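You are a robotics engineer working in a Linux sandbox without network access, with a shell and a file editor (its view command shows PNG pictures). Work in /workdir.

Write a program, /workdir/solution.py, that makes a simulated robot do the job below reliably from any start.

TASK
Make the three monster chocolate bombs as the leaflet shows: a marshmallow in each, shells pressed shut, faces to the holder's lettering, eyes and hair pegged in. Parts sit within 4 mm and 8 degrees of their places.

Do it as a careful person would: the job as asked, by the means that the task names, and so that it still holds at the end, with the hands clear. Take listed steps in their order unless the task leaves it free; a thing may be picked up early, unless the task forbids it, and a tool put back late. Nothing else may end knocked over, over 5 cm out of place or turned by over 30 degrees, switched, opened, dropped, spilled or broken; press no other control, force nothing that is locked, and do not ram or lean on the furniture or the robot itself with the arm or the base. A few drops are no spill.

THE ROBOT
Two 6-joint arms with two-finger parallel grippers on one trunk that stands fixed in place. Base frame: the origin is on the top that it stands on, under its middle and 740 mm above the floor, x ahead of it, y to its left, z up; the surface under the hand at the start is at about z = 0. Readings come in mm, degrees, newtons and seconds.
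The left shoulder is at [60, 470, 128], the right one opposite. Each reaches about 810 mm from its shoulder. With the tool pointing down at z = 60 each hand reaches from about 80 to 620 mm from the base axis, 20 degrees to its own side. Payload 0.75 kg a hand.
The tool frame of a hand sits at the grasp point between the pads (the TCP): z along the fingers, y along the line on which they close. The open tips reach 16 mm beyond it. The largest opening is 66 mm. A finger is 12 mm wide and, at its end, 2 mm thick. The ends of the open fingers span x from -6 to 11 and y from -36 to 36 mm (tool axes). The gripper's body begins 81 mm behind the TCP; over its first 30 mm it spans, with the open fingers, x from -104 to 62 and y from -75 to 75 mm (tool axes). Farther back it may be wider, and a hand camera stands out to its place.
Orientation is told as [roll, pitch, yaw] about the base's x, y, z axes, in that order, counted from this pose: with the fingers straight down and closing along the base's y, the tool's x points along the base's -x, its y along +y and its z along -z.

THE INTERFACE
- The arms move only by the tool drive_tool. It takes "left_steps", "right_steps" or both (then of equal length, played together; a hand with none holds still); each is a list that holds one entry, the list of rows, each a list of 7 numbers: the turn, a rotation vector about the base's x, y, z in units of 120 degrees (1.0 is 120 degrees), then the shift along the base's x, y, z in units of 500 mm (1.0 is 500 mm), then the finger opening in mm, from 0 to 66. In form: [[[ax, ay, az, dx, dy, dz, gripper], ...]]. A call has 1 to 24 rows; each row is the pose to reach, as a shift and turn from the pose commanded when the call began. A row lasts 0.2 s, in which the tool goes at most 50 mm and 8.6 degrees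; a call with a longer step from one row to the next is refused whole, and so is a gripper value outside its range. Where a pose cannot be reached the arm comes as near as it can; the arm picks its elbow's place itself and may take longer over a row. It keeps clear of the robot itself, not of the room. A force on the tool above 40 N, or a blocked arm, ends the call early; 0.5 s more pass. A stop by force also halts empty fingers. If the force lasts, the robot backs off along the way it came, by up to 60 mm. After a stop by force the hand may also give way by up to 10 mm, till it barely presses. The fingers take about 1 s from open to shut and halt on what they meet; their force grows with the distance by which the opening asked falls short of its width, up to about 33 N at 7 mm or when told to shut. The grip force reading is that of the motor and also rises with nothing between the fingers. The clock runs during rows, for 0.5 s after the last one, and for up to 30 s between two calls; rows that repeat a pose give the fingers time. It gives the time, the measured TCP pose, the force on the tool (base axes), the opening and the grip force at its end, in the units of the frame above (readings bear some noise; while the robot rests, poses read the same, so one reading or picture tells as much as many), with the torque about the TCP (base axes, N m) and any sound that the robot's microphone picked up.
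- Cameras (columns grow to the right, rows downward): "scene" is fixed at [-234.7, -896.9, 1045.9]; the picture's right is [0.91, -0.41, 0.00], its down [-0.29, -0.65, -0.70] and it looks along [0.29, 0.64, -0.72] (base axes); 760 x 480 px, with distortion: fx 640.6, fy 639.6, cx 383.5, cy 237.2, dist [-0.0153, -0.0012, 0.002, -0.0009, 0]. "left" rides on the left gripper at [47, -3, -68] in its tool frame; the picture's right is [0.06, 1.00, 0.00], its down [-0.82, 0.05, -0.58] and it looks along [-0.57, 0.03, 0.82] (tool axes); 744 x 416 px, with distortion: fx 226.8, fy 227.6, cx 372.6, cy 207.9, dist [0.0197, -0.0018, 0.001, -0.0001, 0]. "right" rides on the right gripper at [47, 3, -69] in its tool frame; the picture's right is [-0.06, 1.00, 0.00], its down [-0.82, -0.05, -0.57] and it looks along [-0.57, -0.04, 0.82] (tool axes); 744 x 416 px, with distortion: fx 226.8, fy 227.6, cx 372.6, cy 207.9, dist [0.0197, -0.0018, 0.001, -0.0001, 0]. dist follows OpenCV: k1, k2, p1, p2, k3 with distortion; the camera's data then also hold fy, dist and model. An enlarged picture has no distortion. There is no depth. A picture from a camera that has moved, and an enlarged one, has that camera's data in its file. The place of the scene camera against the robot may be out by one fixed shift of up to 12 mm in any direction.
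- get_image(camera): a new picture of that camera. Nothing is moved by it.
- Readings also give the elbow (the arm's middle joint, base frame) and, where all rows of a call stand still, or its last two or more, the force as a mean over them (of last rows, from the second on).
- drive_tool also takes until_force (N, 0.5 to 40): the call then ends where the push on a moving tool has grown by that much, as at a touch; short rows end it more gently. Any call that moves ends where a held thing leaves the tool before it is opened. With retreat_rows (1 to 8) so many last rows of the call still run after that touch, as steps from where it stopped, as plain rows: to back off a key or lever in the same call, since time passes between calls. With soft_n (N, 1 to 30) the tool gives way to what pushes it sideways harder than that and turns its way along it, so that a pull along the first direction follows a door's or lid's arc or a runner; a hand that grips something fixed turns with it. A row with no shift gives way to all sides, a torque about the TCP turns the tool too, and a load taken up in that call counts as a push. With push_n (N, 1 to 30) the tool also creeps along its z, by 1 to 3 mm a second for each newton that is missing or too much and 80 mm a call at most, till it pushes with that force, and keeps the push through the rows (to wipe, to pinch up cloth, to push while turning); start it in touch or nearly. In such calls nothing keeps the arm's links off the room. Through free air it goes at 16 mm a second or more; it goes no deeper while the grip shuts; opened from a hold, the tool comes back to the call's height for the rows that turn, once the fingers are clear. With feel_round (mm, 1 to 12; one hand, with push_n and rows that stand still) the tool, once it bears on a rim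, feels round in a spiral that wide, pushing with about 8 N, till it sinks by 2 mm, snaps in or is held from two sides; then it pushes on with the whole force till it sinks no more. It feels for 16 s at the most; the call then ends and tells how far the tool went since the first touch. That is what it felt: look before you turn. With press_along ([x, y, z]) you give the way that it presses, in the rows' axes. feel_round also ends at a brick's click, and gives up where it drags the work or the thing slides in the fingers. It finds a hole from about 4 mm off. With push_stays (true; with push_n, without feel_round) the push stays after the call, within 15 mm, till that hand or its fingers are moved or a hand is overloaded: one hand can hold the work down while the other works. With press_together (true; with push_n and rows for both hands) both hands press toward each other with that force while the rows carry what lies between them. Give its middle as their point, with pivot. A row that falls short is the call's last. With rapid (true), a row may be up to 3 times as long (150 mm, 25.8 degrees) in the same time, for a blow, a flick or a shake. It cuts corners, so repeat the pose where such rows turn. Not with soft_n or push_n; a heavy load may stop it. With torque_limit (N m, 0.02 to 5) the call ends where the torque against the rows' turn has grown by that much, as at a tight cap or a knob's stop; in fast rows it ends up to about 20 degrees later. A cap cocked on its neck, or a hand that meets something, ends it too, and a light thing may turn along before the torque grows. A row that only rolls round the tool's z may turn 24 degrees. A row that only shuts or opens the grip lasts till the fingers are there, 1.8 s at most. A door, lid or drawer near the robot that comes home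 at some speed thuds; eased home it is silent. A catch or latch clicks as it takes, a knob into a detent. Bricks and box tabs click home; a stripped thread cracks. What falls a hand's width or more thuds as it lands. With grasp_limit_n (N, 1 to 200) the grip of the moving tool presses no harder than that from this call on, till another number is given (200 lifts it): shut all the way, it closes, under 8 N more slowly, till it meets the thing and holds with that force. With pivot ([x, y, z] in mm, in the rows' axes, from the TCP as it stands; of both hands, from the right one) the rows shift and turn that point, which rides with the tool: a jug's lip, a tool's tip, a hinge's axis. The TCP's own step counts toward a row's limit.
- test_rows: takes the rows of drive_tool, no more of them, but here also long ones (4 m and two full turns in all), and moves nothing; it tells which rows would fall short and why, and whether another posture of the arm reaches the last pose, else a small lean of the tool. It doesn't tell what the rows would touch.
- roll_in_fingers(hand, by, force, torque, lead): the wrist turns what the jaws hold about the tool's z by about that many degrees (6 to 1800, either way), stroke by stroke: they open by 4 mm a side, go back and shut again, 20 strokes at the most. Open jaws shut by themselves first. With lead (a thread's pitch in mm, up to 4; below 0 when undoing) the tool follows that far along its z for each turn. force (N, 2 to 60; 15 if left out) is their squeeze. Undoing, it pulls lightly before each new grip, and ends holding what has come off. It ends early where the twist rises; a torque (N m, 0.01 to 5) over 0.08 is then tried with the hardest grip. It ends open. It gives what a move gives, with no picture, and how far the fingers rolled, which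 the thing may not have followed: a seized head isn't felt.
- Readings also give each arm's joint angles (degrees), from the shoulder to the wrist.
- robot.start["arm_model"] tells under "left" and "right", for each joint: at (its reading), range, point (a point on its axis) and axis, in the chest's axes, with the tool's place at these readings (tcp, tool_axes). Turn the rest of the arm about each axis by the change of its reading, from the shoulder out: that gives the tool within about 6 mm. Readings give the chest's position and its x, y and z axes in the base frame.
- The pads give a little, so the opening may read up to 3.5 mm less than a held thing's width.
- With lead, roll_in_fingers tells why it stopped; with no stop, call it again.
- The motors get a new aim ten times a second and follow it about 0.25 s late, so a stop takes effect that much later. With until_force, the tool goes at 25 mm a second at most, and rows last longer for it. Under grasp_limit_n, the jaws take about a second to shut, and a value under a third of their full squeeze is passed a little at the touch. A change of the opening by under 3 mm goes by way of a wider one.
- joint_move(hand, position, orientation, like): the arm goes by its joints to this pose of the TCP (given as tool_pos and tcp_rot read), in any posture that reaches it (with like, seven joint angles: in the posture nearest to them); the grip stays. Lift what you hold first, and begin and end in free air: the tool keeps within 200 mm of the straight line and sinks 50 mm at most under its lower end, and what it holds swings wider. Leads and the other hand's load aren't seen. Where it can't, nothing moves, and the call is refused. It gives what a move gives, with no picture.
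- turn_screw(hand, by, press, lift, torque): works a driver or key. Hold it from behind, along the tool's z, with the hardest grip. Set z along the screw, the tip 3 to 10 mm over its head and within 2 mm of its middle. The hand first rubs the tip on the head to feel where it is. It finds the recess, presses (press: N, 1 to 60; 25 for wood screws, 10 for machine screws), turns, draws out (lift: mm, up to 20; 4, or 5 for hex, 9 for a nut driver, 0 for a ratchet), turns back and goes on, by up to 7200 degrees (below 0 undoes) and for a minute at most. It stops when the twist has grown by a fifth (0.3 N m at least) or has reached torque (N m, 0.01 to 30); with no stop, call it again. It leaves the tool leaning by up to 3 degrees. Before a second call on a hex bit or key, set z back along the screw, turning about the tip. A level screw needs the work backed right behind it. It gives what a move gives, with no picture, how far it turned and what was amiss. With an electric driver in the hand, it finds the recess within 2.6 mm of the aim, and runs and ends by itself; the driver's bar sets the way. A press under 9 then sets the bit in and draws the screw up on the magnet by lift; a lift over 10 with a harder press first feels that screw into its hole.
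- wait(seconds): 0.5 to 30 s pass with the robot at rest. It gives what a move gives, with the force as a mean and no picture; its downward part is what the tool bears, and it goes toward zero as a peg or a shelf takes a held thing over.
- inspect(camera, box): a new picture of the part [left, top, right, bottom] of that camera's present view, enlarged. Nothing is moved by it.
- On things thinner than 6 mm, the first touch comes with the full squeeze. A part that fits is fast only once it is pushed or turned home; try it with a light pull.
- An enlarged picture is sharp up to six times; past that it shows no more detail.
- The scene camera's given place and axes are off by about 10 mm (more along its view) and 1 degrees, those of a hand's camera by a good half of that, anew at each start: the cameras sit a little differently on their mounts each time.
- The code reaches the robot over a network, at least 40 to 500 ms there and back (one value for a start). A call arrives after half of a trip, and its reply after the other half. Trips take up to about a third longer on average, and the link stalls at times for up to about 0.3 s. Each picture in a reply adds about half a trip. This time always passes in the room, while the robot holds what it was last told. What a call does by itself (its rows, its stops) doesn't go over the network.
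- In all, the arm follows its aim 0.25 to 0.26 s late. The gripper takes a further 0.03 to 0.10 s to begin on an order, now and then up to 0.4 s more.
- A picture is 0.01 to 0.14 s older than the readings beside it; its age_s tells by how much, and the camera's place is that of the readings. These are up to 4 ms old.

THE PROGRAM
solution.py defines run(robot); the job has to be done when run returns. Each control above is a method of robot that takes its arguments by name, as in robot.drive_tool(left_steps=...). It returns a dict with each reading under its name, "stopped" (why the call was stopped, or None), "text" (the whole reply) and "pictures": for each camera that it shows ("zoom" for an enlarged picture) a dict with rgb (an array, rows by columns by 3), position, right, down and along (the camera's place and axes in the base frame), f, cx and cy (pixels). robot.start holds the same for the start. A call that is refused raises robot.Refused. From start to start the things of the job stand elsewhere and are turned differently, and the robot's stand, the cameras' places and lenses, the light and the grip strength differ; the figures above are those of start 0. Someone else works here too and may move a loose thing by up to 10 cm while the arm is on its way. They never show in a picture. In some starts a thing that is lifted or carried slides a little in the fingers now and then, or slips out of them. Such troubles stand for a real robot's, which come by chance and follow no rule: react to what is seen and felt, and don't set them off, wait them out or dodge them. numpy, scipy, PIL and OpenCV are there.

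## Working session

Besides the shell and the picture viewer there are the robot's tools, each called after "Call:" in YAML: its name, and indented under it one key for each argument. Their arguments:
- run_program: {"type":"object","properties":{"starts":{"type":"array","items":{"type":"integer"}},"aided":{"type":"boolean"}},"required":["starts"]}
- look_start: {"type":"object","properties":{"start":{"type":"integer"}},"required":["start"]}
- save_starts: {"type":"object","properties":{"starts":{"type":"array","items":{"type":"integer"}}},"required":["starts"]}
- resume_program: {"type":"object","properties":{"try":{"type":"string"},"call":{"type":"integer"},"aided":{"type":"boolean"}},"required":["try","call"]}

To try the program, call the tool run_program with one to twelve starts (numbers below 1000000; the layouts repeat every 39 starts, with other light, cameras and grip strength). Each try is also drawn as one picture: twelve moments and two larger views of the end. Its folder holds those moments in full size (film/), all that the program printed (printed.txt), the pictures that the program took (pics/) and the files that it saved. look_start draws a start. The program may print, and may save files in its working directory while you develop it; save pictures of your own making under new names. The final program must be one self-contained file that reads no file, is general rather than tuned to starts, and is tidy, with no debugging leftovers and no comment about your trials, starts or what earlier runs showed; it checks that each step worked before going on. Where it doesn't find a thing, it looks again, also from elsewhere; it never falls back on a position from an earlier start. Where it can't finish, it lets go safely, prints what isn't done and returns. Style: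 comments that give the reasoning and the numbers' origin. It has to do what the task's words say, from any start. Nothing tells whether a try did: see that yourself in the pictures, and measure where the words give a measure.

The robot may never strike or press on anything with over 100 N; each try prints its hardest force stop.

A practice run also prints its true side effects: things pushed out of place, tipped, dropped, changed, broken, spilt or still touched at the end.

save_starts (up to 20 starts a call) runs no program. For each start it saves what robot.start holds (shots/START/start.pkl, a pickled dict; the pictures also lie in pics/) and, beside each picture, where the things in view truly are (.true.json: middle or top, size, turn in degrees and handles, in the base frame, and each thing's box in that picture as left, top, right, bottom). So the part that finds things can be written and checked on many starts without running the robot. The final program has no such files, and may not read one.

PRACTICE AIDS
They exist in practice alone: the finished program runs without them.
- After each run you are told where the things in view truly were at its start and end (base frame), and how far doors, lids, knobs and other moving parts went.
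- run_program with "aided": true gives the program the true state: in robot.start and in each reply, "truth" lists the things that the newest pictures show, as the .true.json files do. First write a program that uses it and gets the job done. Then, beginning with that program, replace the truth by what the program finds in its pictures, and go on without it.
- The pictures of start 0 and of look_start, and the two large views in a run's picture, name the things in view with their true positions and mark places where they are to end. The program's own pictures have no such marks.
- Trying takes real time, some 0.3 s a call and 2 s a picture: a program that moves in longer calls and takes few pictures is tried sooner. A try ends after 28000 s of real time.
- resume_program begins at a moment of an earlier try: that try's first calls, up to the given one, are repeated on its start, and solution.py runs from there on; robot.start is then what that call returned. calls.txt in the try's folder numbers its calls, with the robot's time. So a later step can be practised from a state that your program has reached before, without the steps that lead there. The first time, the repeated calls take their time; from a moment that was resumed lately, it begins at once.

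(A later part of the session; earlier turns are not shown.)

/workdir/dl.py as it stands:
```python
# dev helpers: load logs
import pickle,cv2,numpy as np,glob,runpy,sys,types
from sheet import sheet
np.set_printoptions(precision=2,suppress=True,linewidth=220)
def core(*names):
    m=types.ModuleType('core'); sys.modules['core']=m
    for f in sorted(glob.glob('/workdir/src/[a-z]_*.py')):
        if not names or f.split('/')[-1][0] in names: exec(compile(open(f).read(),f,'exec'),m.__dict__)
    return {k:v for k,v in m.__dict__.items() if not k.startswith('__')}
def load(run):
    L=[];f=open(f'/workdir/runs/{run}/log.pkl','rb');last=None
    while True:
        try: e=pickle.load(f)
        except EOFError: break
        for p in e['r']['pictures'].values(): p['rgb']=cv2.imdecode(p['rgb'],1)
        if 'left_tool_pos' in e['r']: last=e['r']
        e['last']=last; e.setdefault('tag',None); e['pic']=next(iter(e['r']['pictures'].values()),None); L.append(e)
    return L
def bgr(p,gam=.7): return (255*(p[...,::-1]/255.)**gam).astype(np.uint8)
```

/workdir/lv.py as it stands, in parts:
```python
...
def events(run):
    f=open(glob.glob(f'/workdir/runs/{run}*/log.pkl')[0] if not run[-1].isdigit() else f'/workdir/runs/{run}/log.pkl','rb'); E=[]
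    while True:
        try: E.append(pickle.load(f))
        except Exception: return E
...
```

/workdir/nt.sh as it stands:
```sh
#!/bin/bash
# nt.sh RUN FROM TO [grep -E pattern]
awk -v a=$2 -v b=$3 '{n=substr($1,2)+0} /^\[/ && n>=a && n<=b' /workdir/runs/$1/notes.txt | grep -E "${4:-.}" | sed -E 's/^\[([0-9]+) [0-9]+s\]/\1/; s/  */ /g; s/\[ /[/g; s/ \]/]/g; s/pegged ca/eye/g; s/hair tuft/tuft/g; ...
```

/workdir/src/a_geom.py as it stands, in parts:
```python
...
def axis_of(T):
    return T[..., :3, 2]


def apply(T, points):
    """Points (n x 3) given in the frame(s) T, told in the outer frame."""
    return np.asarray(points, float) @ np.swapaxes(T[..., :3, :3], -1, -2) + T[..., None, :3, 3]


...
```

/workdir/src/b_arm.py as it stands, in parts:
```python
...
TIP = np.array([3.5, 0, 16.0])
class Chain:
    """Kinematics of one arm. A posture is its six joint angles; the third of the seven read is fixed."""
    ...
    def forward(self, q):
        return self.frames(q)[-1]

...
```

```bash
cd /workdir && python3 - <<'E'
from lv import *
E=events('023_start6')
for e in E:
    if e['what']=='view' and e['n'] in (234,253):
        print(e['n'],[(t['name'],t.get('centre'),t.get('tilt')) for t in e['truth']])
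for e in E:
    if e['what']=='drive' and 232<=e['n']<=241:
        a=Chain('left'); T=a.forward(e['read']); print(e['n'],apply(T,[TIP])[0],'axis',axis_of(T),'y',T[:3,1],e['force'])
E
python3 lv.py 023_start6 234 243 253 346; grep -c . runs/023_start6/calls.txt; ls runs/023_start6/film | head -20
```

```text
234 [('case holder', [290.0, 8.0, 26.0], 0), ('green bottom shell', [290.0, 94.0, 38.0], 0), ('large marshmallow', [291.0, 93.0, 45.0], 0), ('pegged candy eye', [324.0, -338.0, 21.0], 0), ('pegged candy eye', [416.0, -208.0, 21.0], 0), ('hair tuft', [156.0, -257.0, 24.0], 0), ('orange bottom shell', [291.0, 9.0, 38.0], 0), ('large marshmallow', [291.0, 10.0, 45.0], 0), ('pegged candy eye', [321.0, -238.0, 26.0], 0), ('pegged candy eye', [379.0, -269.0, 21.0], 0), ('hair tuft', [143.0, -69.0, 24.0], 0), ('purple bottom shell', [290.0, -76.0, 38.0], 0), ('large marshmallow', [290.0, -76.0, 45.0], 0), ('pegged candy eye', [328.0, -151.0, 21.0], 0), ('pegged candy eye', [108.0, -33.0, 9.0], 0), ('hair tuft', [113.0, -228.0, 12.0], 0)]
253 [('case holder', [290.0, 8.0, 26.0], 0), ('green bottom shell', [290.0, 94.0, 38.0], 0), ('large marshmallow', [291.0, 93.0, 45.0], 0), ('pegged candy eye', [324.0, -338.0, 21.0], 0), ('pegged candy eye', [416.0, -208.0, 21.0], 0), ('hair tuft', [156.0, -257.0, 24.0], 0), ('orange bottom shell', [291.0, 9.0, 38.0], 0), ('large marshmallow', [291.0, 10.0, 45.0], 0), ('pegged candy eye', [321.0, -238.0, 26.0], 0), ('pegged candy eye', [379.0, -269.0, 21.0], 0), ('hair tuft', [143.0, -69.0, 24.0], 0), ('purple bottom shell', [290.0, -76.0, 38.0], 0), ('large marshmallow', [290.0, -76.0, 45.0], 0), ('pegged candy eye', [328.0, -151.0, 21.0], 0), ('pegged candy eye', [108.0, -33.0, 9.0], 0), ('hair tuft', [113.0, -228.0, 12.0], 0)]
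232 [285.09 469.11 203.62] axis [-0.01  0.   -1.  ] y [0.02 1.   0.  ] [ 3.3 -0.1  1.3]
233 [473.61 356.87  46.64] axis [-0.3   0.05 -0.95] y [0.02 1.   0.04] [ 1.1 -0.3  2.4]
235 [471.93 355.    23.86] axis [-0.31  0.03 -0.95] y [0.01 1.   0.03] [ 0.9 -0.7  2.8]
236 [472.07 354.98  16.85] axis [-0.31  0.03 -0.95] y [0.01 1.   0.03] [ 1.5 -0.5  2. ]
237 [470.74 355.39  10.87] axis [-0.31  0.03 -0.95] y [0.01 1.   0.03] [ 0.2 -0.6  0.6]
241 [471.15 356.02  75.75] axis [-0.31  0.03 -0.95] y [0.   1.   0.03] [ 0.7 -0.2 -3.3]
742
00_0s.png
01_39s.png
02_98s.png
03_149s.png
04_212s.png
05_331s.png
06_457s.png
07_705s.png
08_834s.png
09_975s.png
10_1201s.png
11_1297s.png
```

View /workdir/v/s1.png

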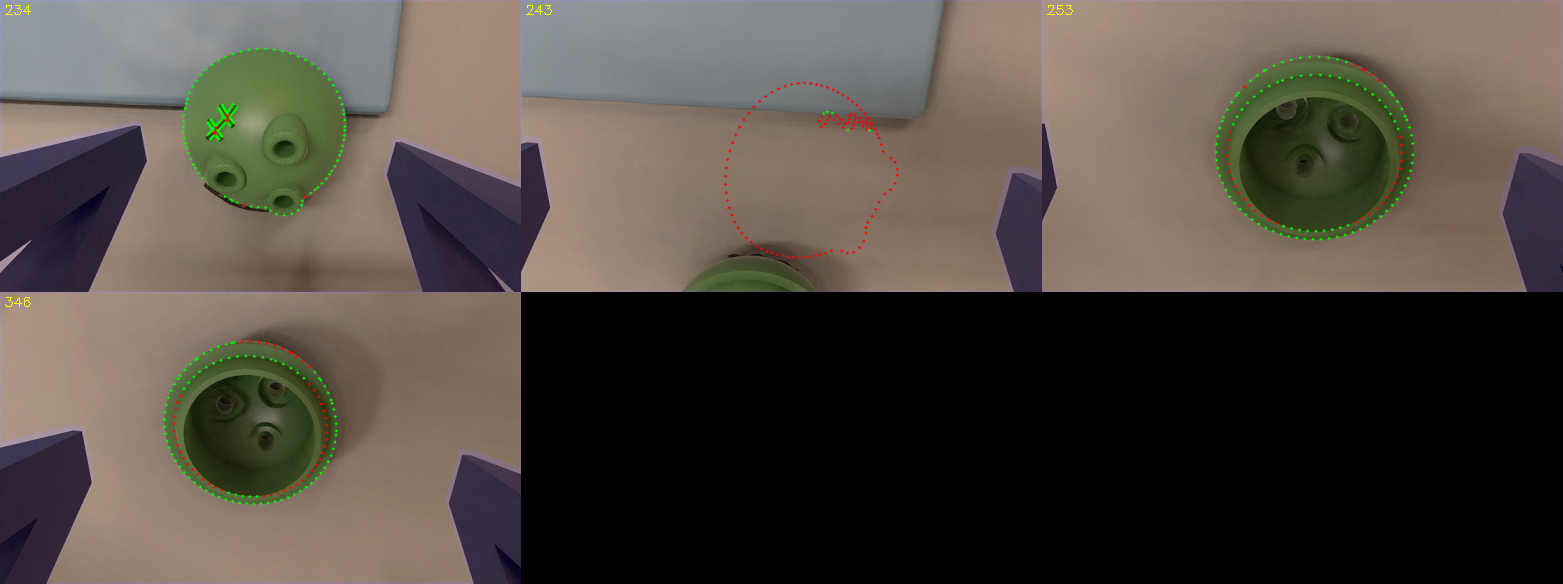

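```bash
cd /workdir; ls; wc -l src/*.py; ls runs | tail -20; W=190 ./nt.sh 023_start36 300 1100 'PLAN|TROUBLE|STOPPED|DO' | head -100
```

```text
bench13.pkl
body.py
dl.py
e1.py
e2.py
e3.py
ed.py
exp
fake.py
fing.py
hits.pkl
hold.py
hold2.py
hold3.py
kin.py
lib0.py
lib1.py
lv.py
mk.sh
nt.sh
pics
runs
sheet.py
shots
show.py
sm.sh
solution.py
src
src_016
src_019
st2.py
start0
stats.py
t1.py
t10.py
t11.py
t12.py
t13.py
t14.py
t15.py
t16.py
t17.py
t18.py
t19.py
t2.py
t20.py
t21.py
t22.py
t23.py
t24.py
t25.py
t26.py
t27.py
t28.py
t29.py
t3.py
t30.py
t31.py
t32.py
t33.py
t34.py
t35.py
t36.py
t37.py
t38.py
t39.py
t4.py
t40.py
t41.py
t42.py
t43.py
t5.py
t6.py
t7.py
t8.py
t9.py
v
vis0.py
   112 src/a_geom.py
   266 src/b_arm.py
   227 src/c_view.py
   157 src/d_shapes.py
   120 src/dev_log.py
   148 src/e_calib.py
    66 src/f_world.py
   198 src/g_find.py
   206 src/h_plan.py
   209 src/i_scout.py
   416 src/j_job.py
  2125 total
014_start9
015_start9
016_start6
016_start9
018_start6
019_start0
019_start2
019_start21
019_start6
020_start6
021_start6
021_start9
022_start2
022_start3
022_start38
022_start6
023_start13
023_start36
023_start38
023_start6
342 PLAN gF [367 -100 61] tilt 1 cost 0.2 right lean 1 to goal [367.9 -97.1 50.6] tilt 0.2@73 yaw 9 0.2s
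352 TROUBLE the place for the gF is not as it was
352 DO put_back
360 DO settle_doubt
360 DO recheck
366 DO find_slab
374 DO recheck
432 PLAN gF [365 -100 62] tilt 2 cost 0.2 right lean 2 to goal [367.2 -98 50.6] tilt 0.2@73 yaw 9 0.3s
501 PLAN gF [364 -100 61] tilt 2 cost 0.2 right lean 2 to goal [367.2 -98 50.6] tilt 0.2@73 yaw 9 0.2s
573 PLAN gF [366 -99 61] tilt 2 cost 0.2 right lean 2 to goal [367.2 -98 50.6] tilt 0.2@73 yaw 9 0.2s
644 PLAN gF [365 -101 62] tilt 3 cost 0.2 right lean 3 to goal [367.2 -98 50.6] tilt 0.2@73 yaw 9 0.2s
713 PLAN gF [364 -100 61] tilt 2 cost 0.2 right lean 2 to goal [367.2 -98 50.6] tilt 0.2@73 yaw 9 0.2s
786 PLAN gF [364 -101 61] tilt 1 cost 0.2 right lean 1 to goal [367.2 -98 50.6] tilt 0.2@73 yaw 9 0.2s
853 PLAN gF [365 -99 61] tilt 2 cost 0.2 right lean 2 to goal [367.2 -98 50.6] tilt 0.2@73 yaw 9 0.2s
877 PLAN oF [108 269 20] tilt 8 cost 0.4 left lean 7 to goal [352.2 -16.1 50] tilt 0.2@94 yaw 9 0.2s
908 PLAN pF [231 86 29] tilt 3 cost 0.5 left lean 5 to goal [338.4 68.3 49.6] tilt 0.0@115 yaw 9 0.2s
942 PLAN eye [166 -231 22] tilt 0 cost 0 right lean 0 to goal [368.4 -88.2 69.3] tilt 1.2@-176 yaw 9 6.8s
966 PLAN eye [136 -313 21] tilt 0 cost 0.1 right lean 7 to goal [371.8 -107.3 70.6] tilt 1.4@136 yaw 10 4.6s
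989 PLAN eye [166 -170 22] tilt 0 cost 0 right lean 0 to goal [353.2 -6.6 71.7] tilt 1.8@-155 yaw 10 3.3s
1014 PLAN eye [456 -21 21] tilt 0 cost 0.3 right lean 15 to goal [358 -26 71.1] tilt 1.9@119 yaw 10 1.7s
1038 PLAN eye [103 27 9] tilt 0 cost 0.1 left lean 7 to goal [340.7 80.3 70.3] tilt 1.8@129 yaw 9 0.8s
1062 PLAN eye [230 -442 8] tilt 90 cost 5.1 right lean 38 to goal [343.8 60.4 68.8] tilt 1.0@145 yaw 9 0.2s
1087 PLAN tuft [107 -134 13] tilt 0 cost 0.1 right lean 7 to goal [351.3 -102.7 69.5] tilt 0.8@-159 yaw 9 2.0s
```

```bash
cd /workdir; cat src/j_job.py
```

```text
# ---------------------------------------------------------------- the job

# The shells snap shut at 5 to 10 N; the press is repeated harder if that is not heard.
PRESSES = (12, 17, 22)
# Where a peg is tried next if it meets no hole, along and across the camera's line of sight.
PECKS = np.array([[0, 0], [0, 0], [1.7, 0], [-1.7, 0], [0, 1.5], [0, -1.5]])


def recipe(world):
    """The seats of all parts, in the leaflet's order of steps."""
    # A shell's x is where the mouth goes: toward the lettering, on the holder's -y side.
    bowls = [Seat(world, BOWLS[colour], HOLDER, shift(case + 2.3 * Z) @ turn(Z, -90), 4) for colour, case in zip(COLOURS, CASES)]
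    fillings = [Seat(world, MARSHMALLOWS, bowl, shift(9 * Z)) for bowl in bowls]
    faces = [Seat(world, FACES[colour], bowl, shift(BOWL_HEIGHT * Z), LIP, TOUCH) for colour, bowl in zip(COLOURS, bowls)]
    pegs = [Seat(world, kind, face, shift(socket - PEG_LENGTH * Z), PEG_LENGTH, TOUCH)
            for kind, sockets in ((EYES, SOCKETS[:2]), (TUFTS, SOCKETS[2:])) for face in faces for socket in sockets]
    return bowls + fillings + faces + pegs


class Job(Scout):
    """Fills the seats one by one.

    A step that fails raises Trouble and leaves notes for recover(): leads are places where a
    lost part may be, and doubted is a base that did not look as expected.
    """

    def __init__(self, robot):
        super().__init__(robot)
        self.seats, self.leads = recipe(self.world), []
        self.carrier = self.taken_at = self.doubted = self.vouched = None
        self.upset = False

    def loose(self, kind):
        return [part for part in self.world.parts if part.kind is kind and all(part is not seat.part for seat in self.seats)]

    def seats_on(self, base):
        return [seat for seat in self.seats if seat.base is base]

    def lose(self, part, why, foot=None):
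        """Forget a part that is not where it should be, and note where to look for it."""
        point = part.centre
        point[2] = SPOT_HEIGHT + (self.world.floor(point[None])[0] if foot is None else foot)
        self.leads.append(Spot(part.kind.family, point, 1))
        self.world.parts.remove(part)
        self.held = None
        return Trouble(f'the {part.kind.name} {why}')

    # ------------------------------------------------------------ checking

    def match(self, base, view, lean=1.5):
        """Refit a slab, or the shell in a seat with the parts on it masked. False if it is not there."""
        if not isinstance(base, Seat):
            slabs = self.world.slabs
            T, agreement = fit(base, slabs[base], [view], (3, 2, 1.5, 1), np.array([2, 2, 0.3, 0.01, 0.01, 0.2]))
            if agreement > 0.5:
                slabs[base] = shift([*T[:2, 3], slabs[base][2, 3]]) @ turn(Z, heading(T[:3, 0]))
            return agreement > 0.5
        shell, clear = base.part, view.clear.copy()
        filled = [seat for seat in self.seats_on(base) if seat.part]
        for seat in filled:
            view.hide(apply(seat.part.pose, seat.kind.shape.points), 1)
        upright = tipped_to(shift((base.pose[2, 3] - shell.pose[2, 3]) * Z) @ shell.pose, Z)
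        T, agreement = refit(shell.kind, upright, view, [2, 2, 1], [lean, lean, 4] if shell.kind.faced else [0.5, 0.5, 0.01])
        view.clear = clear
        if sound(shell.kind, agreement):
            for seat in filled:
                seat.part.pose = T @ inverse(shell.pose) @ seat.part.pose
            shell.pose = T
        return sound(shell.kind, agreement)

    def recheck(self, seat):
        """Look with free hands at a seated shell, and see which pegs a face really has."""
        shell, views = seat.part, []
        top = apply(shell.pose, [(shell.kind.top + 12) * Z])[0]
        for _ in range(3):
            views.append(self.look_from(top, 12, views, apply(shell.pose, shell.kind.bounds * [1.1, 1.1, 1.5]), 160))
            if self.match(seat, views[-1], 4):
                break
        else:
            return False
        for socket in self.seats_on(seat) * shell.kind.faced:
            filled = upright_in(socket, views[-1])
            if socket.part and not filled:
                print('Trouble:', self.lose(socket.part, 'is not straight in its socket', socket.pose[2, 3] + 4))
                socket.part = None
            elif filled and not socket.part:
                self.world.parts = [part for part in self.world.parts if norm(place(part.pose) - place(socket.pose)) > 7]
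                self.world.parts.append(Part(socket.kind, socket.pose))
                socket.take(self.world.parts[-1])
        return True

    def settle_doubt(self, base):
        """Find out what has become of a slab or a seated shell; the holder may have been moved."""
        if base is BOARD:
            self.find_slab(BOARD)
        elif base is HOLDER or not self.recheck(base):
            move = self.find_slab(HOLDER)
            for seat in self.seats:
                if seat.part:
                    seat.part.pose = move @ seat.part.pose
            if base is not HOLDER and not self.recheck(base) and not any(seat.part for seat in self.seats_on(base)):
                part, base.part = base.part, None
                raise self.lose(part, 'has left its place', base.pose[2, 3] + base.kind.foot)
        self.vouched = base

    # ------------------------------------------------------------ picking

    def plan(self, goal):
        """The first leg toward filling a seat.

        Like parts are shared out among the like seats so that few need a detour, which counts as 12.
        """
        parts = self.loose(goal.kind)
        seats = [goal] + [seat for seat in self.seats if seat.kind is goal.kind and seat is not goal and not seat.part and self.ready(seat)]
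        legs = [[first_leg(self.world, self.arms, part, seat, False) for part in parts] for seat in seats[:len(parts)]]
        costs = np.minimum([[leg.cost for leg in row] for row in legs], 12)
        # Easy parts go first, which makes room round the others.
        costs[0] *= 1.1
        leg = legs[0][linear_sum_assignment(costs)[1][0]]
        for part in sorted(parts, key=lambda part: part is not leg.part):
            if leg.cost > (8 if part is leg.part else 99):
                leg = first_leg(self.world, self.arms, part, goal, True)
        if not np.isfinite(leg.cost):
            raise self.lose(parts[0], 'cannot be taken as it seems to lie')
        return leg

    def grasp(self, arm, part, tool):
        """Come down on a part and close the fingers. False if they do not hold its width."""
        arm.descend(tool, 1.3)
        if arm.above(tool) < 5:
            arm.grip(0, grasp_limit_n=part.kind.force)
        part.hold = inverse(arm.pose) @ part.pose
        part.hold[1, 3] -= apply(part.hold, [part.kind.middle])[0, 1]
        if self.holding(arm, part):
            return True
        arm.grip(opening_for(part.kind))
        return False

    @staticmethod
    def holding(arm, part):
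        """The pads give, so the gap reads up to 3.5 mm less than the width."""
        return -5.5 < arm.gap - part.kind.width < 2

    def pick(self, leg):
        """Take a part as planned, having looked once more where it is."""
        part, arm, kind = leg.part, leg.arm, leg.part.kind
        foot = apply(part.pose, kind.shape.points)[:, 2].min()
        self.travel(arm, arm.reach(shift(HOVER * Z) @ part.pose @ leg.grasp), opening_for(kind), part)
        if not follow(part, self.look(arm, apply(part.pose, kind.bounds * 1.35))):
            raise self.lose(part, 'is no longer where it was', foot)
        if not self.grasp(arm, part, part.pose @ leg.grasp):
            raise self.lose(part, 'was not between the fingers as it should be', foot)
        self.held, self.carrier, self.taken_at = part, arm, arm.pose
        self.rise(arm)

    def put_back(self):
        """Return the held part to where it came from, to be looked at anew; unless it has fallen."""
        part, arm = self.held, self.carrier
        arm.grip(0)
        if not self.holding(arm, part):
            part.pose = arm.pose @ part.hold
            self.lose(part, 'has slipped')
            return
        self.rise(arm, 15)
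        self.travel(arm, arm.reach(shift(HOVER * Z) @ self.taken_at), part=part)
        arm.descend(self.taken_at, 2)
        arm.grip(opening_for(part.kind))
        self.lose(part, 'was put back', apply(part.pose, part.kind.shape.points)[:, 2].min())

    # ------------------------------------------------------------ placing

    def cheapest(self, arm, tools, opening, part, degrees=100):
        """The least awkward of these tool poses; turning the hand by so many degrees costs 1."""
        costs = working_costs(self.world, arm, tools, opening, part) + norm(rotation_between(arm.pose, tools)) / degrees
        if not np.isfinite(costs.min()):
            raise Trouble(f'the hand finds no room for its work on the {part.kind.name}')
        return tools[costs.argmin()]

    def tool_for(self, arm, seat, degrees):
        """A tool pose that puts the held part on its seat; a round part may take any spin."""
        part, spins = self.held, np.zeros(1)
        if not part.kind.faced:
            spins = level_spins(seat.pose, 7.5) + 90 - heading(part.hold[1, :3])
        target = seat.pose @ turn(Z, spins)
        if part.kind is MARSHMALLOWS and axis_of(arm.pose @ part.hold)[2] < -0.5:
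            target = target @ shift(2 * part.kind.middle) @ turn(Y, 180)
        return self.cheapest(arm, target @ inverse(part.hold), opening_for(part.kind, True), part, degrees)

    def stand_off(self, arm, tool, seat):
        """A posture above a tool pose, drawn back till the camera sees the seat clear of the held part."""
        part = self.held
        tools = shift((HOVER + seat.entry - 6) * Z - np.arange(0, 61, 4)[:, None] * unit(tool[:3, 0] * [1, 1, 0])) @ tool
        points = np.r_[HAND_BODY, finger_points(arm.gap), apply(part.hold, part.kind.bounds)]
        able = (arm.leeway(arm.solve(tools)) > 0) & (self.world.clearance(apply(tools, points), [part]).min(1) > 5)
        held, placed = (apply(T @ part.hold, [part.kind.middle])[..., 0, :] - place(arm.mount) for T in (np.eye(4), inverse(tools) @ tool))
        apart = heading(placed[:, [2, 0]]) - heading(held[[2, 0]])
        return arm.reach(tools[np.argmin(abs(apart - (11.5 + 0.26 * part.kind.width)) + 99 * ~able + 0.01 * np.arange(len(tools)))])

    def surroundings(self, seat):
        """Points that a picture should hold to show a seat and what it belongs to."""
        if isinstance(seat.base, Seat):
            return apply(seat.base.part.pose, seat.base.kind.bounds * 1.1)
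        return apply(seat.pose, ring(20 if seat.base is MAT else 65, 0, 12))

    def line_up(self, arm, seat):
        """Bring the held part near a seat, look how it is held and where the seat is; returns the tool's goal."""
        part = self.held
        for _ in range(2):
            tool = self.tool_for(arm, seat, 100)
            self.travel(arm, self.stand_off(arm, tool, seat), part=part)
            view = self.look(arm, np.r_[apply(arm.pose @ part.hold, part.kind.bounds * 1.2), self.surroundings(seat)])
            if not self.holding(arm, part) or not check_hold(part, view):
                raise Trouble(f'the {part.kind.name} is not in the fingers as it was')
            view.hide(apply(view.tool @ part.hold, part.kind.shape.points), 1)
            if seat.base is not MAT and not self.match(seat.base, view) and seat.base is not self.vouched:
                self.doubted = seat.base
                self.world.mishaps.append(tool)
                raise Trouble(f'the place for the {part.kind.name} is not as it was')
            tool = self.tool_for(arm, seat, 8)
            # What the camera has measured holds only for nearly the same posture.
            if norm(rotation_between(arm.pose, tool)) < 12:
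                break
        return tool

    def lead_in(self, arm, seat):
        """Lower the held part into its seat. If it lands on the rim, lift it, look and try again."""
        for tries, peck in enumerate(PECKS[:None if seat.kind.pegged else 3]):
            tool = self.line_up(arm, seat)
            tool = shift(unit(tool[:3, :2].T * [1, 1, 0]).T @ peck) @ tool
            if seat.force:
                arm.descend(shift((seat.entry + 2) * Z) @ tool, 0.7)
                arm.bear_down(tool, seat.force)
                self.held.shut = arm.snapped and seat.kind.faced
            else:
                arm.descend(tool, 1.0)
            # Heights are good to 2 mm, seldom worse; a peg on the rim stands 8 mm too high.
            if self.held.shut or arm.above(tool) < (2.5 if seat.kind.pegged and not tries else 4.2):
                return
            self.rise(arm)
        self.world.mishaps.append(tool)
        self.doubted = None if seat.base is MAT else seat.base
        raise Trouble(f'the {seat.kind.name} does not go in')

    def put(self, arm, seat):
        """Set the held part on a seat, let go, and look whether it has stayed there."""
        part, kind = self.held, self.held.kind
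        self.lead_in(arm, seat)
        arm.grip(opening_for(kind, True))
        self.held, part.pose = None, seat.pose
        self.rise(arm)
        view = self.look(arm, np.r_[apply(part.pose, kind.bounds * 1.35), self.surroundings(seat)])
        if kind.pegged and isinstance(seat.base, Seat):
            if not covered(seat, view):
                self.doubted = seat.base
                raise self.lose(part, 'did not stay in its socket', seat.pose[2, 3] + 4)
        elif not follow(part, view) and not part.shut:
            raise self.lose(part, 'did not stay as it was put', apply(part.pose, kind.shape.points)[:, 2].min())
        if kind is MARSHMALLOWS and isinstance(seat.base, Seat):
            view.hide(apply(part.pose, kind.shape.points), 1)
            self.match(seat.base, view)

    def working_arm(self, tools, opening, part):
        """The arm and the tool pose, out of these, that suit best."""
        costs = [working_costs(self.world, arm, tools, opening, part).min() + self.parked(arm) for arm in self.arms]
        arm = self.arms[np.argmin(costs)]
        return arm, self.cheapest(arm, tools, opening, part)

    def press_shut(self, face):
        """Press on a face's crown with the closed fingertips till the shells are heard to snap."""
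        for force in PRESSES:
            if face.shut:
                break
            turns = downward(*grid(np.arange(0, 360, 15), np.arange(-30, 31, 10)).T)
            arm, tool = self.working_arm(shift(place(face.pose) + (SHELL + 0.5) * Z) @ turns @ shift(-TIP), 2, face)
            self.travel(arm, arm.reach(shift(HOVER * Z) @ tool), 2)
            before = place(face.pose)
            if not follow(face, self.look(arm, apply(face.pose, face.kind.bounds * 1.2))):
                self.world.mishaps.append(tool)
                continue
            tool = shift(place(face.pose) - before) @ tool
            arm.descend(shift(3 * Z) @ tool, 1.0)
            arm.bear_down(tool, force)
            face.shut = arm.snapped
            self.rise(arm)
        return face.shut

    def straighten(self, seat):
        """Turn a finished bomb in its case till it faces the lettering; the pegs tend to turn it."""
        face = seat.part
        for _ in range(5):
            if not self.recheck(seat):
                self.settle_doubt(seat)
            target = seat.base.pose @ seat.offset
            off, turns = (place(face.pose) - place(target)) * [1, 1, 0], rotation_between(target, face.pose)
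            if abs(turns[2]) < 3 and norm(turns[:2]) < 5.5 and norm(off) < 3.5:
                return True
            arm, tool = self.working_arm(face.pose @ grasps(face.kind, np.arange(0, 360, 15)), OPEN, face)
            grasp = inverse(face.pose) @ tool
            self.travel(arm, arm.reach(shift(HOVER * Z) @ tool), OPEN)
            self.match(seat, self.look(arm, apply(face.pose, face.kind.bounds * 1.3)), 4)
            if self.grasp(arm, face, face.pose @ grasp):
                # It is barely lifted, so that it cannot fall.
                spot = place(face.pose) - off * (norm(off) > 2.5) + Z
                arm.drive([arm.reach(shift(spot - place(target)) @ target @ inverse(face.hold))], pace=0.15, push=0)
                move = arm.pose @ face.hold @ inverse(face.pose)
                arm.grip(OPEN)
                for part in [face] + [socket.part for socket in self.seats_on(seat) if socket.part]:
                    part.pose = move @ part.pose
            self.rise(arm)
        return False

    # ------------------------------------------------------------ the course of the work

    def recover(self):
        """After any trouble: free the hand, take it clear, and look for whatever is in doubt."""
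        if self.held:
            self.put_back()
        for arm in self.arms:
            if self.upset and not self.parked(arm):
                self.rise(arm)
        self.upset = False
        if self.doubted:
            base, self.doubted = self.doubted, None
            self.settle_doubt(base)
        while self.leads:
            lead = self.leads.pop()
            if self.lacking(lead.family):
                self.examine(lead)
            if self.lacking(lead.family):
                self.take_stock(self.views_round(lead.point), lead.point)

    def advance(self, goal):
        """One step toward filling a seat: accept a part that sits there, look for one, or move one."""
        if goal.part or not self.ready(goal):
            return
        parts = self.loose(goal.kind)
        there = next((part for part in parts if part.shut or goal.holds(part)), None)
        if there and (not goal.kind.faced or self.press_shut(there)):
            goal.take(there)
            self.vouched = None
        elif parts:
            leg = self.plan(goal)
            tool = leg.part.pose @ leg.grasp
            try:
                self.pick(leg)
                self.put(leg.arm, leg.seat)
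            except Trouble:
                self.world.mishaps.append(tool)
                raise
        else:
            # One of the loose parts may have been taken for something else, so start afresh.
            for kind in KINDS:
                if kind.family == goal.kind.family and self.rounds:
                    self.world.parts = [part for part in self.world.parts if part not in self.loose(kind)]
            self.search_all()

    def ready(self, seat):
        """Whether the earlier steps on this seat's bomb are done."""
        if not isinstance(seat.base, Seat):
            return True
        return bool(seat.base.part) and (not seat.kind.faced or bool(self.seats_on(seat.base)[0].part))

    def attempt(self, step, *arguments):
        """Do a step with free hands and fresh knowledge; report any trouble and leave it to the next."""
        try:
            self.recover()
            return step(*arguments)
        except Trouble as trouble:
            print('Trouble:', trouble)
            self.upset = True

    def build(self):
        """Fill all seats in order, then true up the bombs. Returns what is left undone."""
        faces, crooked = [seat for seat in self.seats if seat.kind.faced], []
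        for _ in range(3):
            for seat in self.seats:
                for _ in range(12):
                    if not seat.part and self.ready(seat) and (self.rounds < 5 or self.leads or self.loose(seat.kind)):
                        self.attempt(self.advance, seat)
            crooked = [seat for seat in faces if seat.part and not self.attempt(self.straighten, seat)]
            if all(seat.part for seat in self.seats) and not crooked:
                break
        return ([f'one {seat.kind.name} is not in place' for seat in self.seats if not seat.part]
                + [f'the {seat.kind.name} is not seen to sit straight' for seat in crooked])

    def leave(self):
        """Let go of anything still held, low down, and fold both arms away."""
        with suppress(Trouble):
            if self.held:
                self.put_back()
        with suppress(Trouble):
            if self.held:
                self.carrier.descend(shift((self.taken_at[2, 3] - self.carrier.pose[2, 3]) * Z) @ self.carrier.pose, 9)
                self.carrier.grip(OPEN)
        for arm in self.arms:
            with suppress(Trouble):
                self.park(arm)

    def work(self):
        """Do the whole job. Returns what is left undone."""
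        while self.rounds < 3:
            views = self.attempt(self.calibrate)
            if views:
                self.attempt(self.take_stock, views)
                return self.build()
            self.rounds += 1
        return ['the holder was not found, so nothing is built']


def run(robot):
    job = Job(robot)
    undone = job.work()
    job.leave()
    print('Not done: ' + '; '.join(undone) if undone else 'All three bombs are made.')
```

```bash
cd /workdir; cat src/a_geom.py src/b_arm.py
```

```text
"""Builds three monster chocolate bombs with two soft arms and their hand cameras.

Lengths are in mm, angles in degrees, forces in N. A pose is a 4 x 4 matrix in the base frame.
"""
from collections import namedtuple
from contextlib import suppress

import cv2
import numpy as np
from scipy.optimize import least_squares, linear_sum_assignment
from scipy.spatial.transform import Rotation

X, Y, Z = np.eye(3)


class Trouble(Exception):
    """A step did not work out; the caller may look again and retry it."""


# ---------------------------------------------------------------- geometry

def norm(v):
    return np.linalg.norm(v, axis=-1)


def unit(v):
    return np.asarray(v, float) / np.maximum(norm(v), 1e-9)[..., None]


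def angle(a, b):
    return np.degrees(np.arccos(np.clip((unit(a) * unit(b)).sum(-1), -1, 1)))


def wrap(degrees):
    return (degrees + 180) % 360 - 180


def shift(p):
    """The pose(s) that only move by p."""
    p = np.asarray(p, float)
    T = np.broadcast_to(np.eye(4), p.shape[:-1] + (4, 4)).copy()
    T[..., :3, 3] = p
    return T


def turn(axis, degrees=1.0):
    """The pose(s) that only turn, by the rotation vector axis * degrees."""
    v = np.radians(np.asarray(degrees, float)[..., None] * axis)
    T = shift(0 * v)
    T[..., :3, :3] = Rotation.from_rotvec(v.reshape(-1, 3)).as_matrix().reshape(v.shape + (3,))
    return T


def inverse(T):
    return np.linalg.inv(T)


def place(T):
    return T[..., :3, 3]


def axis_of(T):
    return T[..., :3, 2]


def apply(T, points):
    """Points (n x 3) given in the frame(s) T, told in the outer frame."""
    return np.asarray(points, float) @ np.swapaxes(T[..., :3, :3], -1, -2) + T[..., None, :3, 3]


def rotation_between(A, B):
    return Rotation.from_matrix(B[..., :3, :3] @ np.swapaxes(A[..., :3, :3], -1, -2)).as_rotvec(degrees=True)


def twist_between(A, B):
    return np.r_[place(B) - place(A), rotation_between(A, B)]


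def leverage(levers, normals):
    """How far points move along their normals per mm of shift and per degree of turn."""
    return np.c_[normals, np.radians(np.cross(levers, normals))]


def nudged(T, twist):
    """T moved by twist[:3] and turned about its own origin by twist[3:], both in base axes."""
    return shift(place(T) + twist[:3]) @ turn(twist[3:]) @ shift(-place(T)) @ T


def tipped_to(T, direction):
    """T turned about its origin, the shortest way, till its z runs along direction."""
    hinge = np.cross(axis_of(T), direction)
    hinge = unit(hinge) if norm(hinge) > 1e-6 else T[:3, 0]
    return nudged(T, np.r_[0, 0, 0, hinge * angle(axis_of(T), direction)])


def heading(v):
    return np.degrees(np.arctan2(v[..., 1], v[..., 0]))


def downward(yaw, pitch=0.0):
    """Tool turn with the fingers down; a positive pitch swings the camera over them."""
    return turn(Z, yaw) @ turn(Y, np.add(pitch, 180))


def ring(radius, height, count=48, centre=(0, 0)):
    a = np.arange(count) * 2 * np.pi / count
    return np.c_[centre[0] + radius * np.cos(a), centre[1] + radius * np.sin(a), np.full(count, height)]


def grid(*axes):
    return np.stack(np.meshgrid(*axes, indexing='ij'), -1).reshape(-1, len(axes)).astype(float)


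# ---------------------------------------------------------------- the arms

# Link lengths as robot.start["arm_model"] gives them.
UPPER_ARM = np.array([59.5, 0, 300])
FOREARM = 300.0
WRIST_TO_TCP = 199.85
# Joint ranges less room for lag; elbow and wrist also stay off their stretched positions.
JOINT_LOW = np.array([-150, -98, 14, -120, 14, -166])
JOINT_HIGH = np.array([150, 65, 165, 120, 120, 166])
# Measured on the arm: degrees that a joint yields per N m, and that friction holds it back.
COMPLIANCE = np.array([0.6, 0.2, 0.2, 1.0, 0.8, 1.0])
FRICTION = np.array([0.2, 0.5, 0.42, 0.13, 0.17, 0.3])
SAG_SHARE = 0.7
OPEN = 66.0
# Friction alone shows as up to 4 N in the upward force of a free descent; this much is a touch.
TOUCH = 6.0
# The middle of the fingers' ends in the tool frame, as the hand camera shows them.
TIP = np.array([3.5, 0, 16.0])


class Chain:
    """Kinematics of one arm. A posture is its six joint angles; the third of the seven read is fixed."""

    def __init__(self, hand):
        self.side = -1 if hand == 'left' else 1
        self.base = shift([60.0, -470.0 * self.side, 128.0])

    def frames(self, q):
        """The frames of the six joints and of the tool, for one or many postures."""
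        q = np.moveaxis(np.asarray(q, float), -1, 0)
        steps = (self.base @ turn(Z, self.side * q[0]), turn(Y, q[1]),
                 shift(UPPER_ARM) @ turn(Y, q[2]), shift(FOREARM * Z) @ turn(Z, self.side * q[3]),
                 turn(Y, q[4]), turn(Z, self.side * q[5]), shift(WRIST_TO_TCP * Z))
        frames = [steps[0]]
        for step in steps[1:]:
            frames.append(frames[-1] @ step)
        return frames

    def forward(self, q):
        return self.frames(q)[-1]

    def solve(self, T):
        """The elbow-up posture(s) for tool pose(s) T; NaN where out of reach."""
        T = inverse(self.base) @ T
        wrist = place(T) - WRIST_TO_TCP * axis_of(T)
        span, upper = norm(wrist), norm(UPPER_ARM)
        waist, slope = heading(wrist), angle(wrist, Z)
        with np.errstate(invalid='ignore'):
            at_shoulder = np.degrees(np.arccos((upper**2 + span**2 - FOREARM**2) / (2 * upper * span)))
            at_wrist = np.degrees(np.arccos((FOREARM**2 + span**2 - upper**2) / (2 * FOREARM * span)))
        lift, fore = slope - at_shoulder - angle(UPPER_ARM, Z), slope + at_wrist
        M = turn(Y, -np.nan_to_num(fore)) @ turn(Z, -waist) @ T
        return np.stack([self.side * waist, lift, fore - lift, self.side * heading(axis_of(M)),
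                         angle(axis_of(M), Z), self.side * heading(M[..., 2, :2] * [-1, 1])], -1)

    def leeway(self, q):
        """Degrees to the nearest joint limit; below 0 where the posture is not to be had."""
        return np.nan_to_num(np.minimum(q - JOINT_LOW, JOINT_HIGH - q).min(-1), nan=-99)

    def jacobian(self, q, point=None):
        """Shift of a point (default: the TCP) and turn of the tool per degree of each joint."""
        frames = self.frames(q)
        point = place(frames[-1]) if point is None else point
        axes = np.array([F[:3, 1] if j in (1, 2, 4) else self.side * F[:3, 2] for j, F in enumerate(frames[:6])])
        levers = point - np.array([place(F) for F in frames[:6]])
        return np.c_[np.radians(np.cross(axes, levers)), axes].T

    def give(self, q, point, force):
        """Degrees by which each joint yields to a force at a point."""
        return COMPLIANCE * (np.degrees(self.jacobian(q, point)[:3].T) @ force) / 1000

    def sag(self, q):
        """Yield under the weights of upper arm, forearm and hand (N, fitted to the readings)."""
        frames = self.frames(q)
        weights = ((1, 0.7 * UPPER_ARM, 8), (2, 170 * Z, 8.3), (5, [-15, 0, 75], 8.8))
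        return SAG_SHARE * sum(self.give(q, apply(frames[j], [at])[0], -weight * Z) * (np.arange(6) <= j)
                               for j, at, weight in weights)


class Arm(Chain):
    """The true arm, with moves that allow for its sag and friction.

    self.told is the arm that the readings describe; the true one differs by its joints' zero
    errors, the place of its base and the mount of its camera, which are all calibrated.
    """

    def __init__(self, robot, hand):
        super().__init__(hand)
        self.robot, self.hand, self.told = robot, hand, Chain(hand)
        self.zero_error = np.zeros(6)
        self.take(robot.start)
        self.told_mount = inverse(self.told.forward(self.read)) @ camera_pose(robot.start['pictures'][hand])
        self.mount = self.finger_mount = self.told_mount
        self.opening = float(np.clip(self.gap, 0, OPEN))
        self.aim = self.read - self.sag(self.read)
        self.bias, self.lead = np.zeros((2, 6))
        self.snapped = False
        self.lens = robot.start['pictures'][hand]

    def take(self, reply):
        """Keep the readings. The TCP's place is read finer than the joints, so it refines them."""
        q = np.delete(reply[self.hand + '_joint angles'], 2)
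        J = self.told.jacobian(q)[:3]
        miss = reply[self.hand + '_tool_pos'] - place(self.told.forward(q))
        self.read = q + J.T @ np.linalg.solve(J @ J.T + np.eye(3), miss)
        self.gap = reply[self.hand + '_finger_gap']
        self.force = np.array(reply.get(self.hand + '_mean force') or reply[self.hand + '_contact_force'])

    @property
    def joints(self):
        return self.read + self.zero_error

    @property
    def pose(self):
        return self.forward(self.joints)

    @property
    def tip(self):
        return apply(self.pose, [TIP])[0]

    @property
    def touching(self):
        return self.force[2] > TOUCH

    def send(self, aims, opening=None, **options):
        """Drive through postures of the motors' aim, 24 rows a call, and listen for a snap."""
        self.opening = self.opening if opening is None else float(np.clip(opening, 0, OPEN))
        for first in range(0, len(aims), 24):
            start, poses = self.told.forward(self.aim), self.told.forward(aims[first:first + 24])
            rows = np.c_[rotation_between(start, poses) / 120, (place(poses) - place(start)) / 500,
                         np.full(len(poses), self.opening)]
            try:
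                reply = self.robot.drive_tool(**{self.hand + '_steps': [rows.tolist()]}, **options)
            except self.robot.Refused as refusal:
                raise Trouble(f'a move was refused: {refusal}') from refusal
            self.take(reply)
            self.snapped |= any(line.startswith('heard') and 'snap' in line for line in reply['text'].splitlines())
            # After a stop the robot takes the measured pose as its aim.
            self.aim = self.read.copy() if reply['stopped'] else np.array(aims[first:first + 24][-1])
            if reply['stopped']:
                raise Trouble(reply['stopped'])
            if 'out of reach' in reply['text']:
                # The robot's aim has stayed where the arm got to.
                self.aim = self.read - self.sag(self.read) + self.bias + self.lead
                raise Trouble(f'the {self.hand} arm fell short of a pose')

    def rows_through(self, aims, pace):
        """Rows from the present aim through these aims, easing in and out.

        At pace 1 a row goes 46 mm or 8 degrees, just inside what the robot accepts.
        """
        corners = np.array([self.aim, *aims])
        fine = np.concatenate([np.linspace(a, b, 24) for a, b in zip(corners, corners[1:])])
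        poses = self.forward(fine)
        steps = np.maximum(norm(np.diff(place(poses), axis=0)) / 46,
                           norm(rotation_between(poses[:-1], poses[1:])) / 8)
        along = np.r_[0, np.cumsum(steps + 1e-9)] / pace
        count = int(np.ceil(along[-1]))
        speeds = np.r_[0.5, np.ones(count - 1), 0.5, 0.2] if along[-1] > 0.6 else np.ones(1)
        stations = np.cumsum(speeds) / speeds.sum() * along[-1]
        return np.array([np.interp(stations, along, column) for column in fine.T]).T

    def drive(self, postures, opening=None, pace=1.0, push=None):
        """Go through true postures. push is the force with which the fingertips are to bear down.

        Each joint is aimed ahead by its sag and by its friction in the direction it is to go.
        What is left over after a free move is learnt as a bias for the next one.
        """
        before, aims = self.read, []
        lead = np.clip(self.aim - self.read + self.sag(self.read) - self.bias, -FRICTION, FRICTION)
        for q in np.array(postures) - self.zero_error:
            travel = q - before
            lead = np.clip(lead + 12 * FRICTION * travel, -FRICTION, FRICTION)
            aims.append(q - self.sag(q) + lead + self.bias)
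            before = q
        if push:
            aims[-1] = aims[-1] + self.give(postures[-1], self.tip, -push * Z)
        rows, self.lead = self.rows_through(aims, pace), lead
        self.send(np.r_[rows, np.tile(rows[-1], (1 if push is None else 2, 1))], opening)
        if push is None and not self.touching:
            lag = self.aim - self.read + self.sag(self.read) - self.bias
            expected = np.where(abs(travel) > 0.2, lead, np.clip(lag, -FRICTION, FRICTION))
            bias = self.bias + 0.75 * (lag - expected)
            # No joint is off by more than 3 degrees; any excess is an error in the aim as kept here.
            self.bias = np.clip(bias, -3, 3)
            self.aim = self.aim - (bias - self.bias)

    def reach(self, T):
        q = self.solve(T)
        if self.leeway(q) < -4:
            raise Trouble(f"a place is out of the {self.hand} arm's reach")
        return q

    def posture_near(self, T):
        """The posture for a tool pose close by, sparing the joints that move least exactly.

        Waist and roll make no short moves, and shoulder and elbow no short ones back. The other
        joints make up for them at the fingertips, at the price of a slight turn.
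        """
        q = self.reach(T)
        back = (q - self.joints) * self.lead < 0
        still = (abs(q - self.joints) < 0.8) & [True, back[1], back[2], False, False, True]
        J = self.jacobian(q, apply(T, [TIP])[0]) * np.array([1, 1, 1, 0.3, 0.3, 0.3])[:, None]
        change = np.where(still, self.joints - q, 0)
        change[~still] = np.linalg.lstsq(J[:, ~still], -J @ change, rcond=None)[0]
        return q + change

    def miss(self, T):
        return apply(T, [TIP])[0] - self.tip

    def above(self, T):
        return -self.miss(T)[2]

    def nudge(self, miss):
        """Make good a sideways miss of the fingertips with the wrist alone, which has the least friction."""
        wrist = [3, 4]
        J = self.jacobian(self.joints, self.tip)[:2, wrist]
        change = np.zeros(6)
        change[wrist] = np.clip(np.linalg.solve(J.T @ J + 0.3 * np.eye(2), J.T @ miss[:2]), -1.5, 1.5)
        turned = change * self.lead < 0
        ahead = np.where(turned, np.clip(6 * change, -1, 1) * FRICTION, 0)
        self.lead = self.lead + 2 * ahead
        self.send([self.aim + change + ahead] * 2)

    def descend(self, T, tolerance):
        """Come down onto a pose in ever shorter steps, each making good the last one's error.

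        The first step ends straight down, so that all joints have taken up their friction in
        the right sense. A touch ends the descent.
        """
        self.drive([self.reach(shift(height * Z) @ T) for height in (25, 12.5)], pace=0.45)
        for height in (4.5, 0, 0):
            if not self.touching and self.above(T) > height + 1.3:
                self.drive([self.posture_near(shift(height * Z) @ T)], pace=0.12)
        for _ in range(4):
            if not self.touching and norm(self.miss(T)[:2]) > tolerance:
                self.nudge(self.miss(T))
        self.ease()

    def bear_down(self, T, force):
        """Go down to a pose and up to 5 mm past it, till the hand bears with this force or a snap is heard."""
        push, self.snapped = 0, False
        for _ in range(12):
            height = self.above(T)
            if self.force[2] > force or push > force + 9 or height < -5 or self.snapped:
                break
            self.drive([self.posture_near(shift((height - np.clip(height, 0, 4)) * Z) @ T)], pace=0.1, push=push)
            push += 3 * (height - self.above(T) < 1.5)
        self.ease()

    def ease(self):
        """Stop pressing on whatever the hand touches."""
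        if self.touching:
            self.drive([self.joints], pace=0.2, push=0)

    def grip(self, opening, **options):
        """Move only the fingers."""
        self.send([self.aim] * 3, opening, **options)


def camera_pose(picture):
    T = shift(picture['position'])
    T[:3, :3] = Rotation.from_matrix(np.transpose([picture[k] for k in ('right', 'down', 'along')])).as_matrix()
    return T
```

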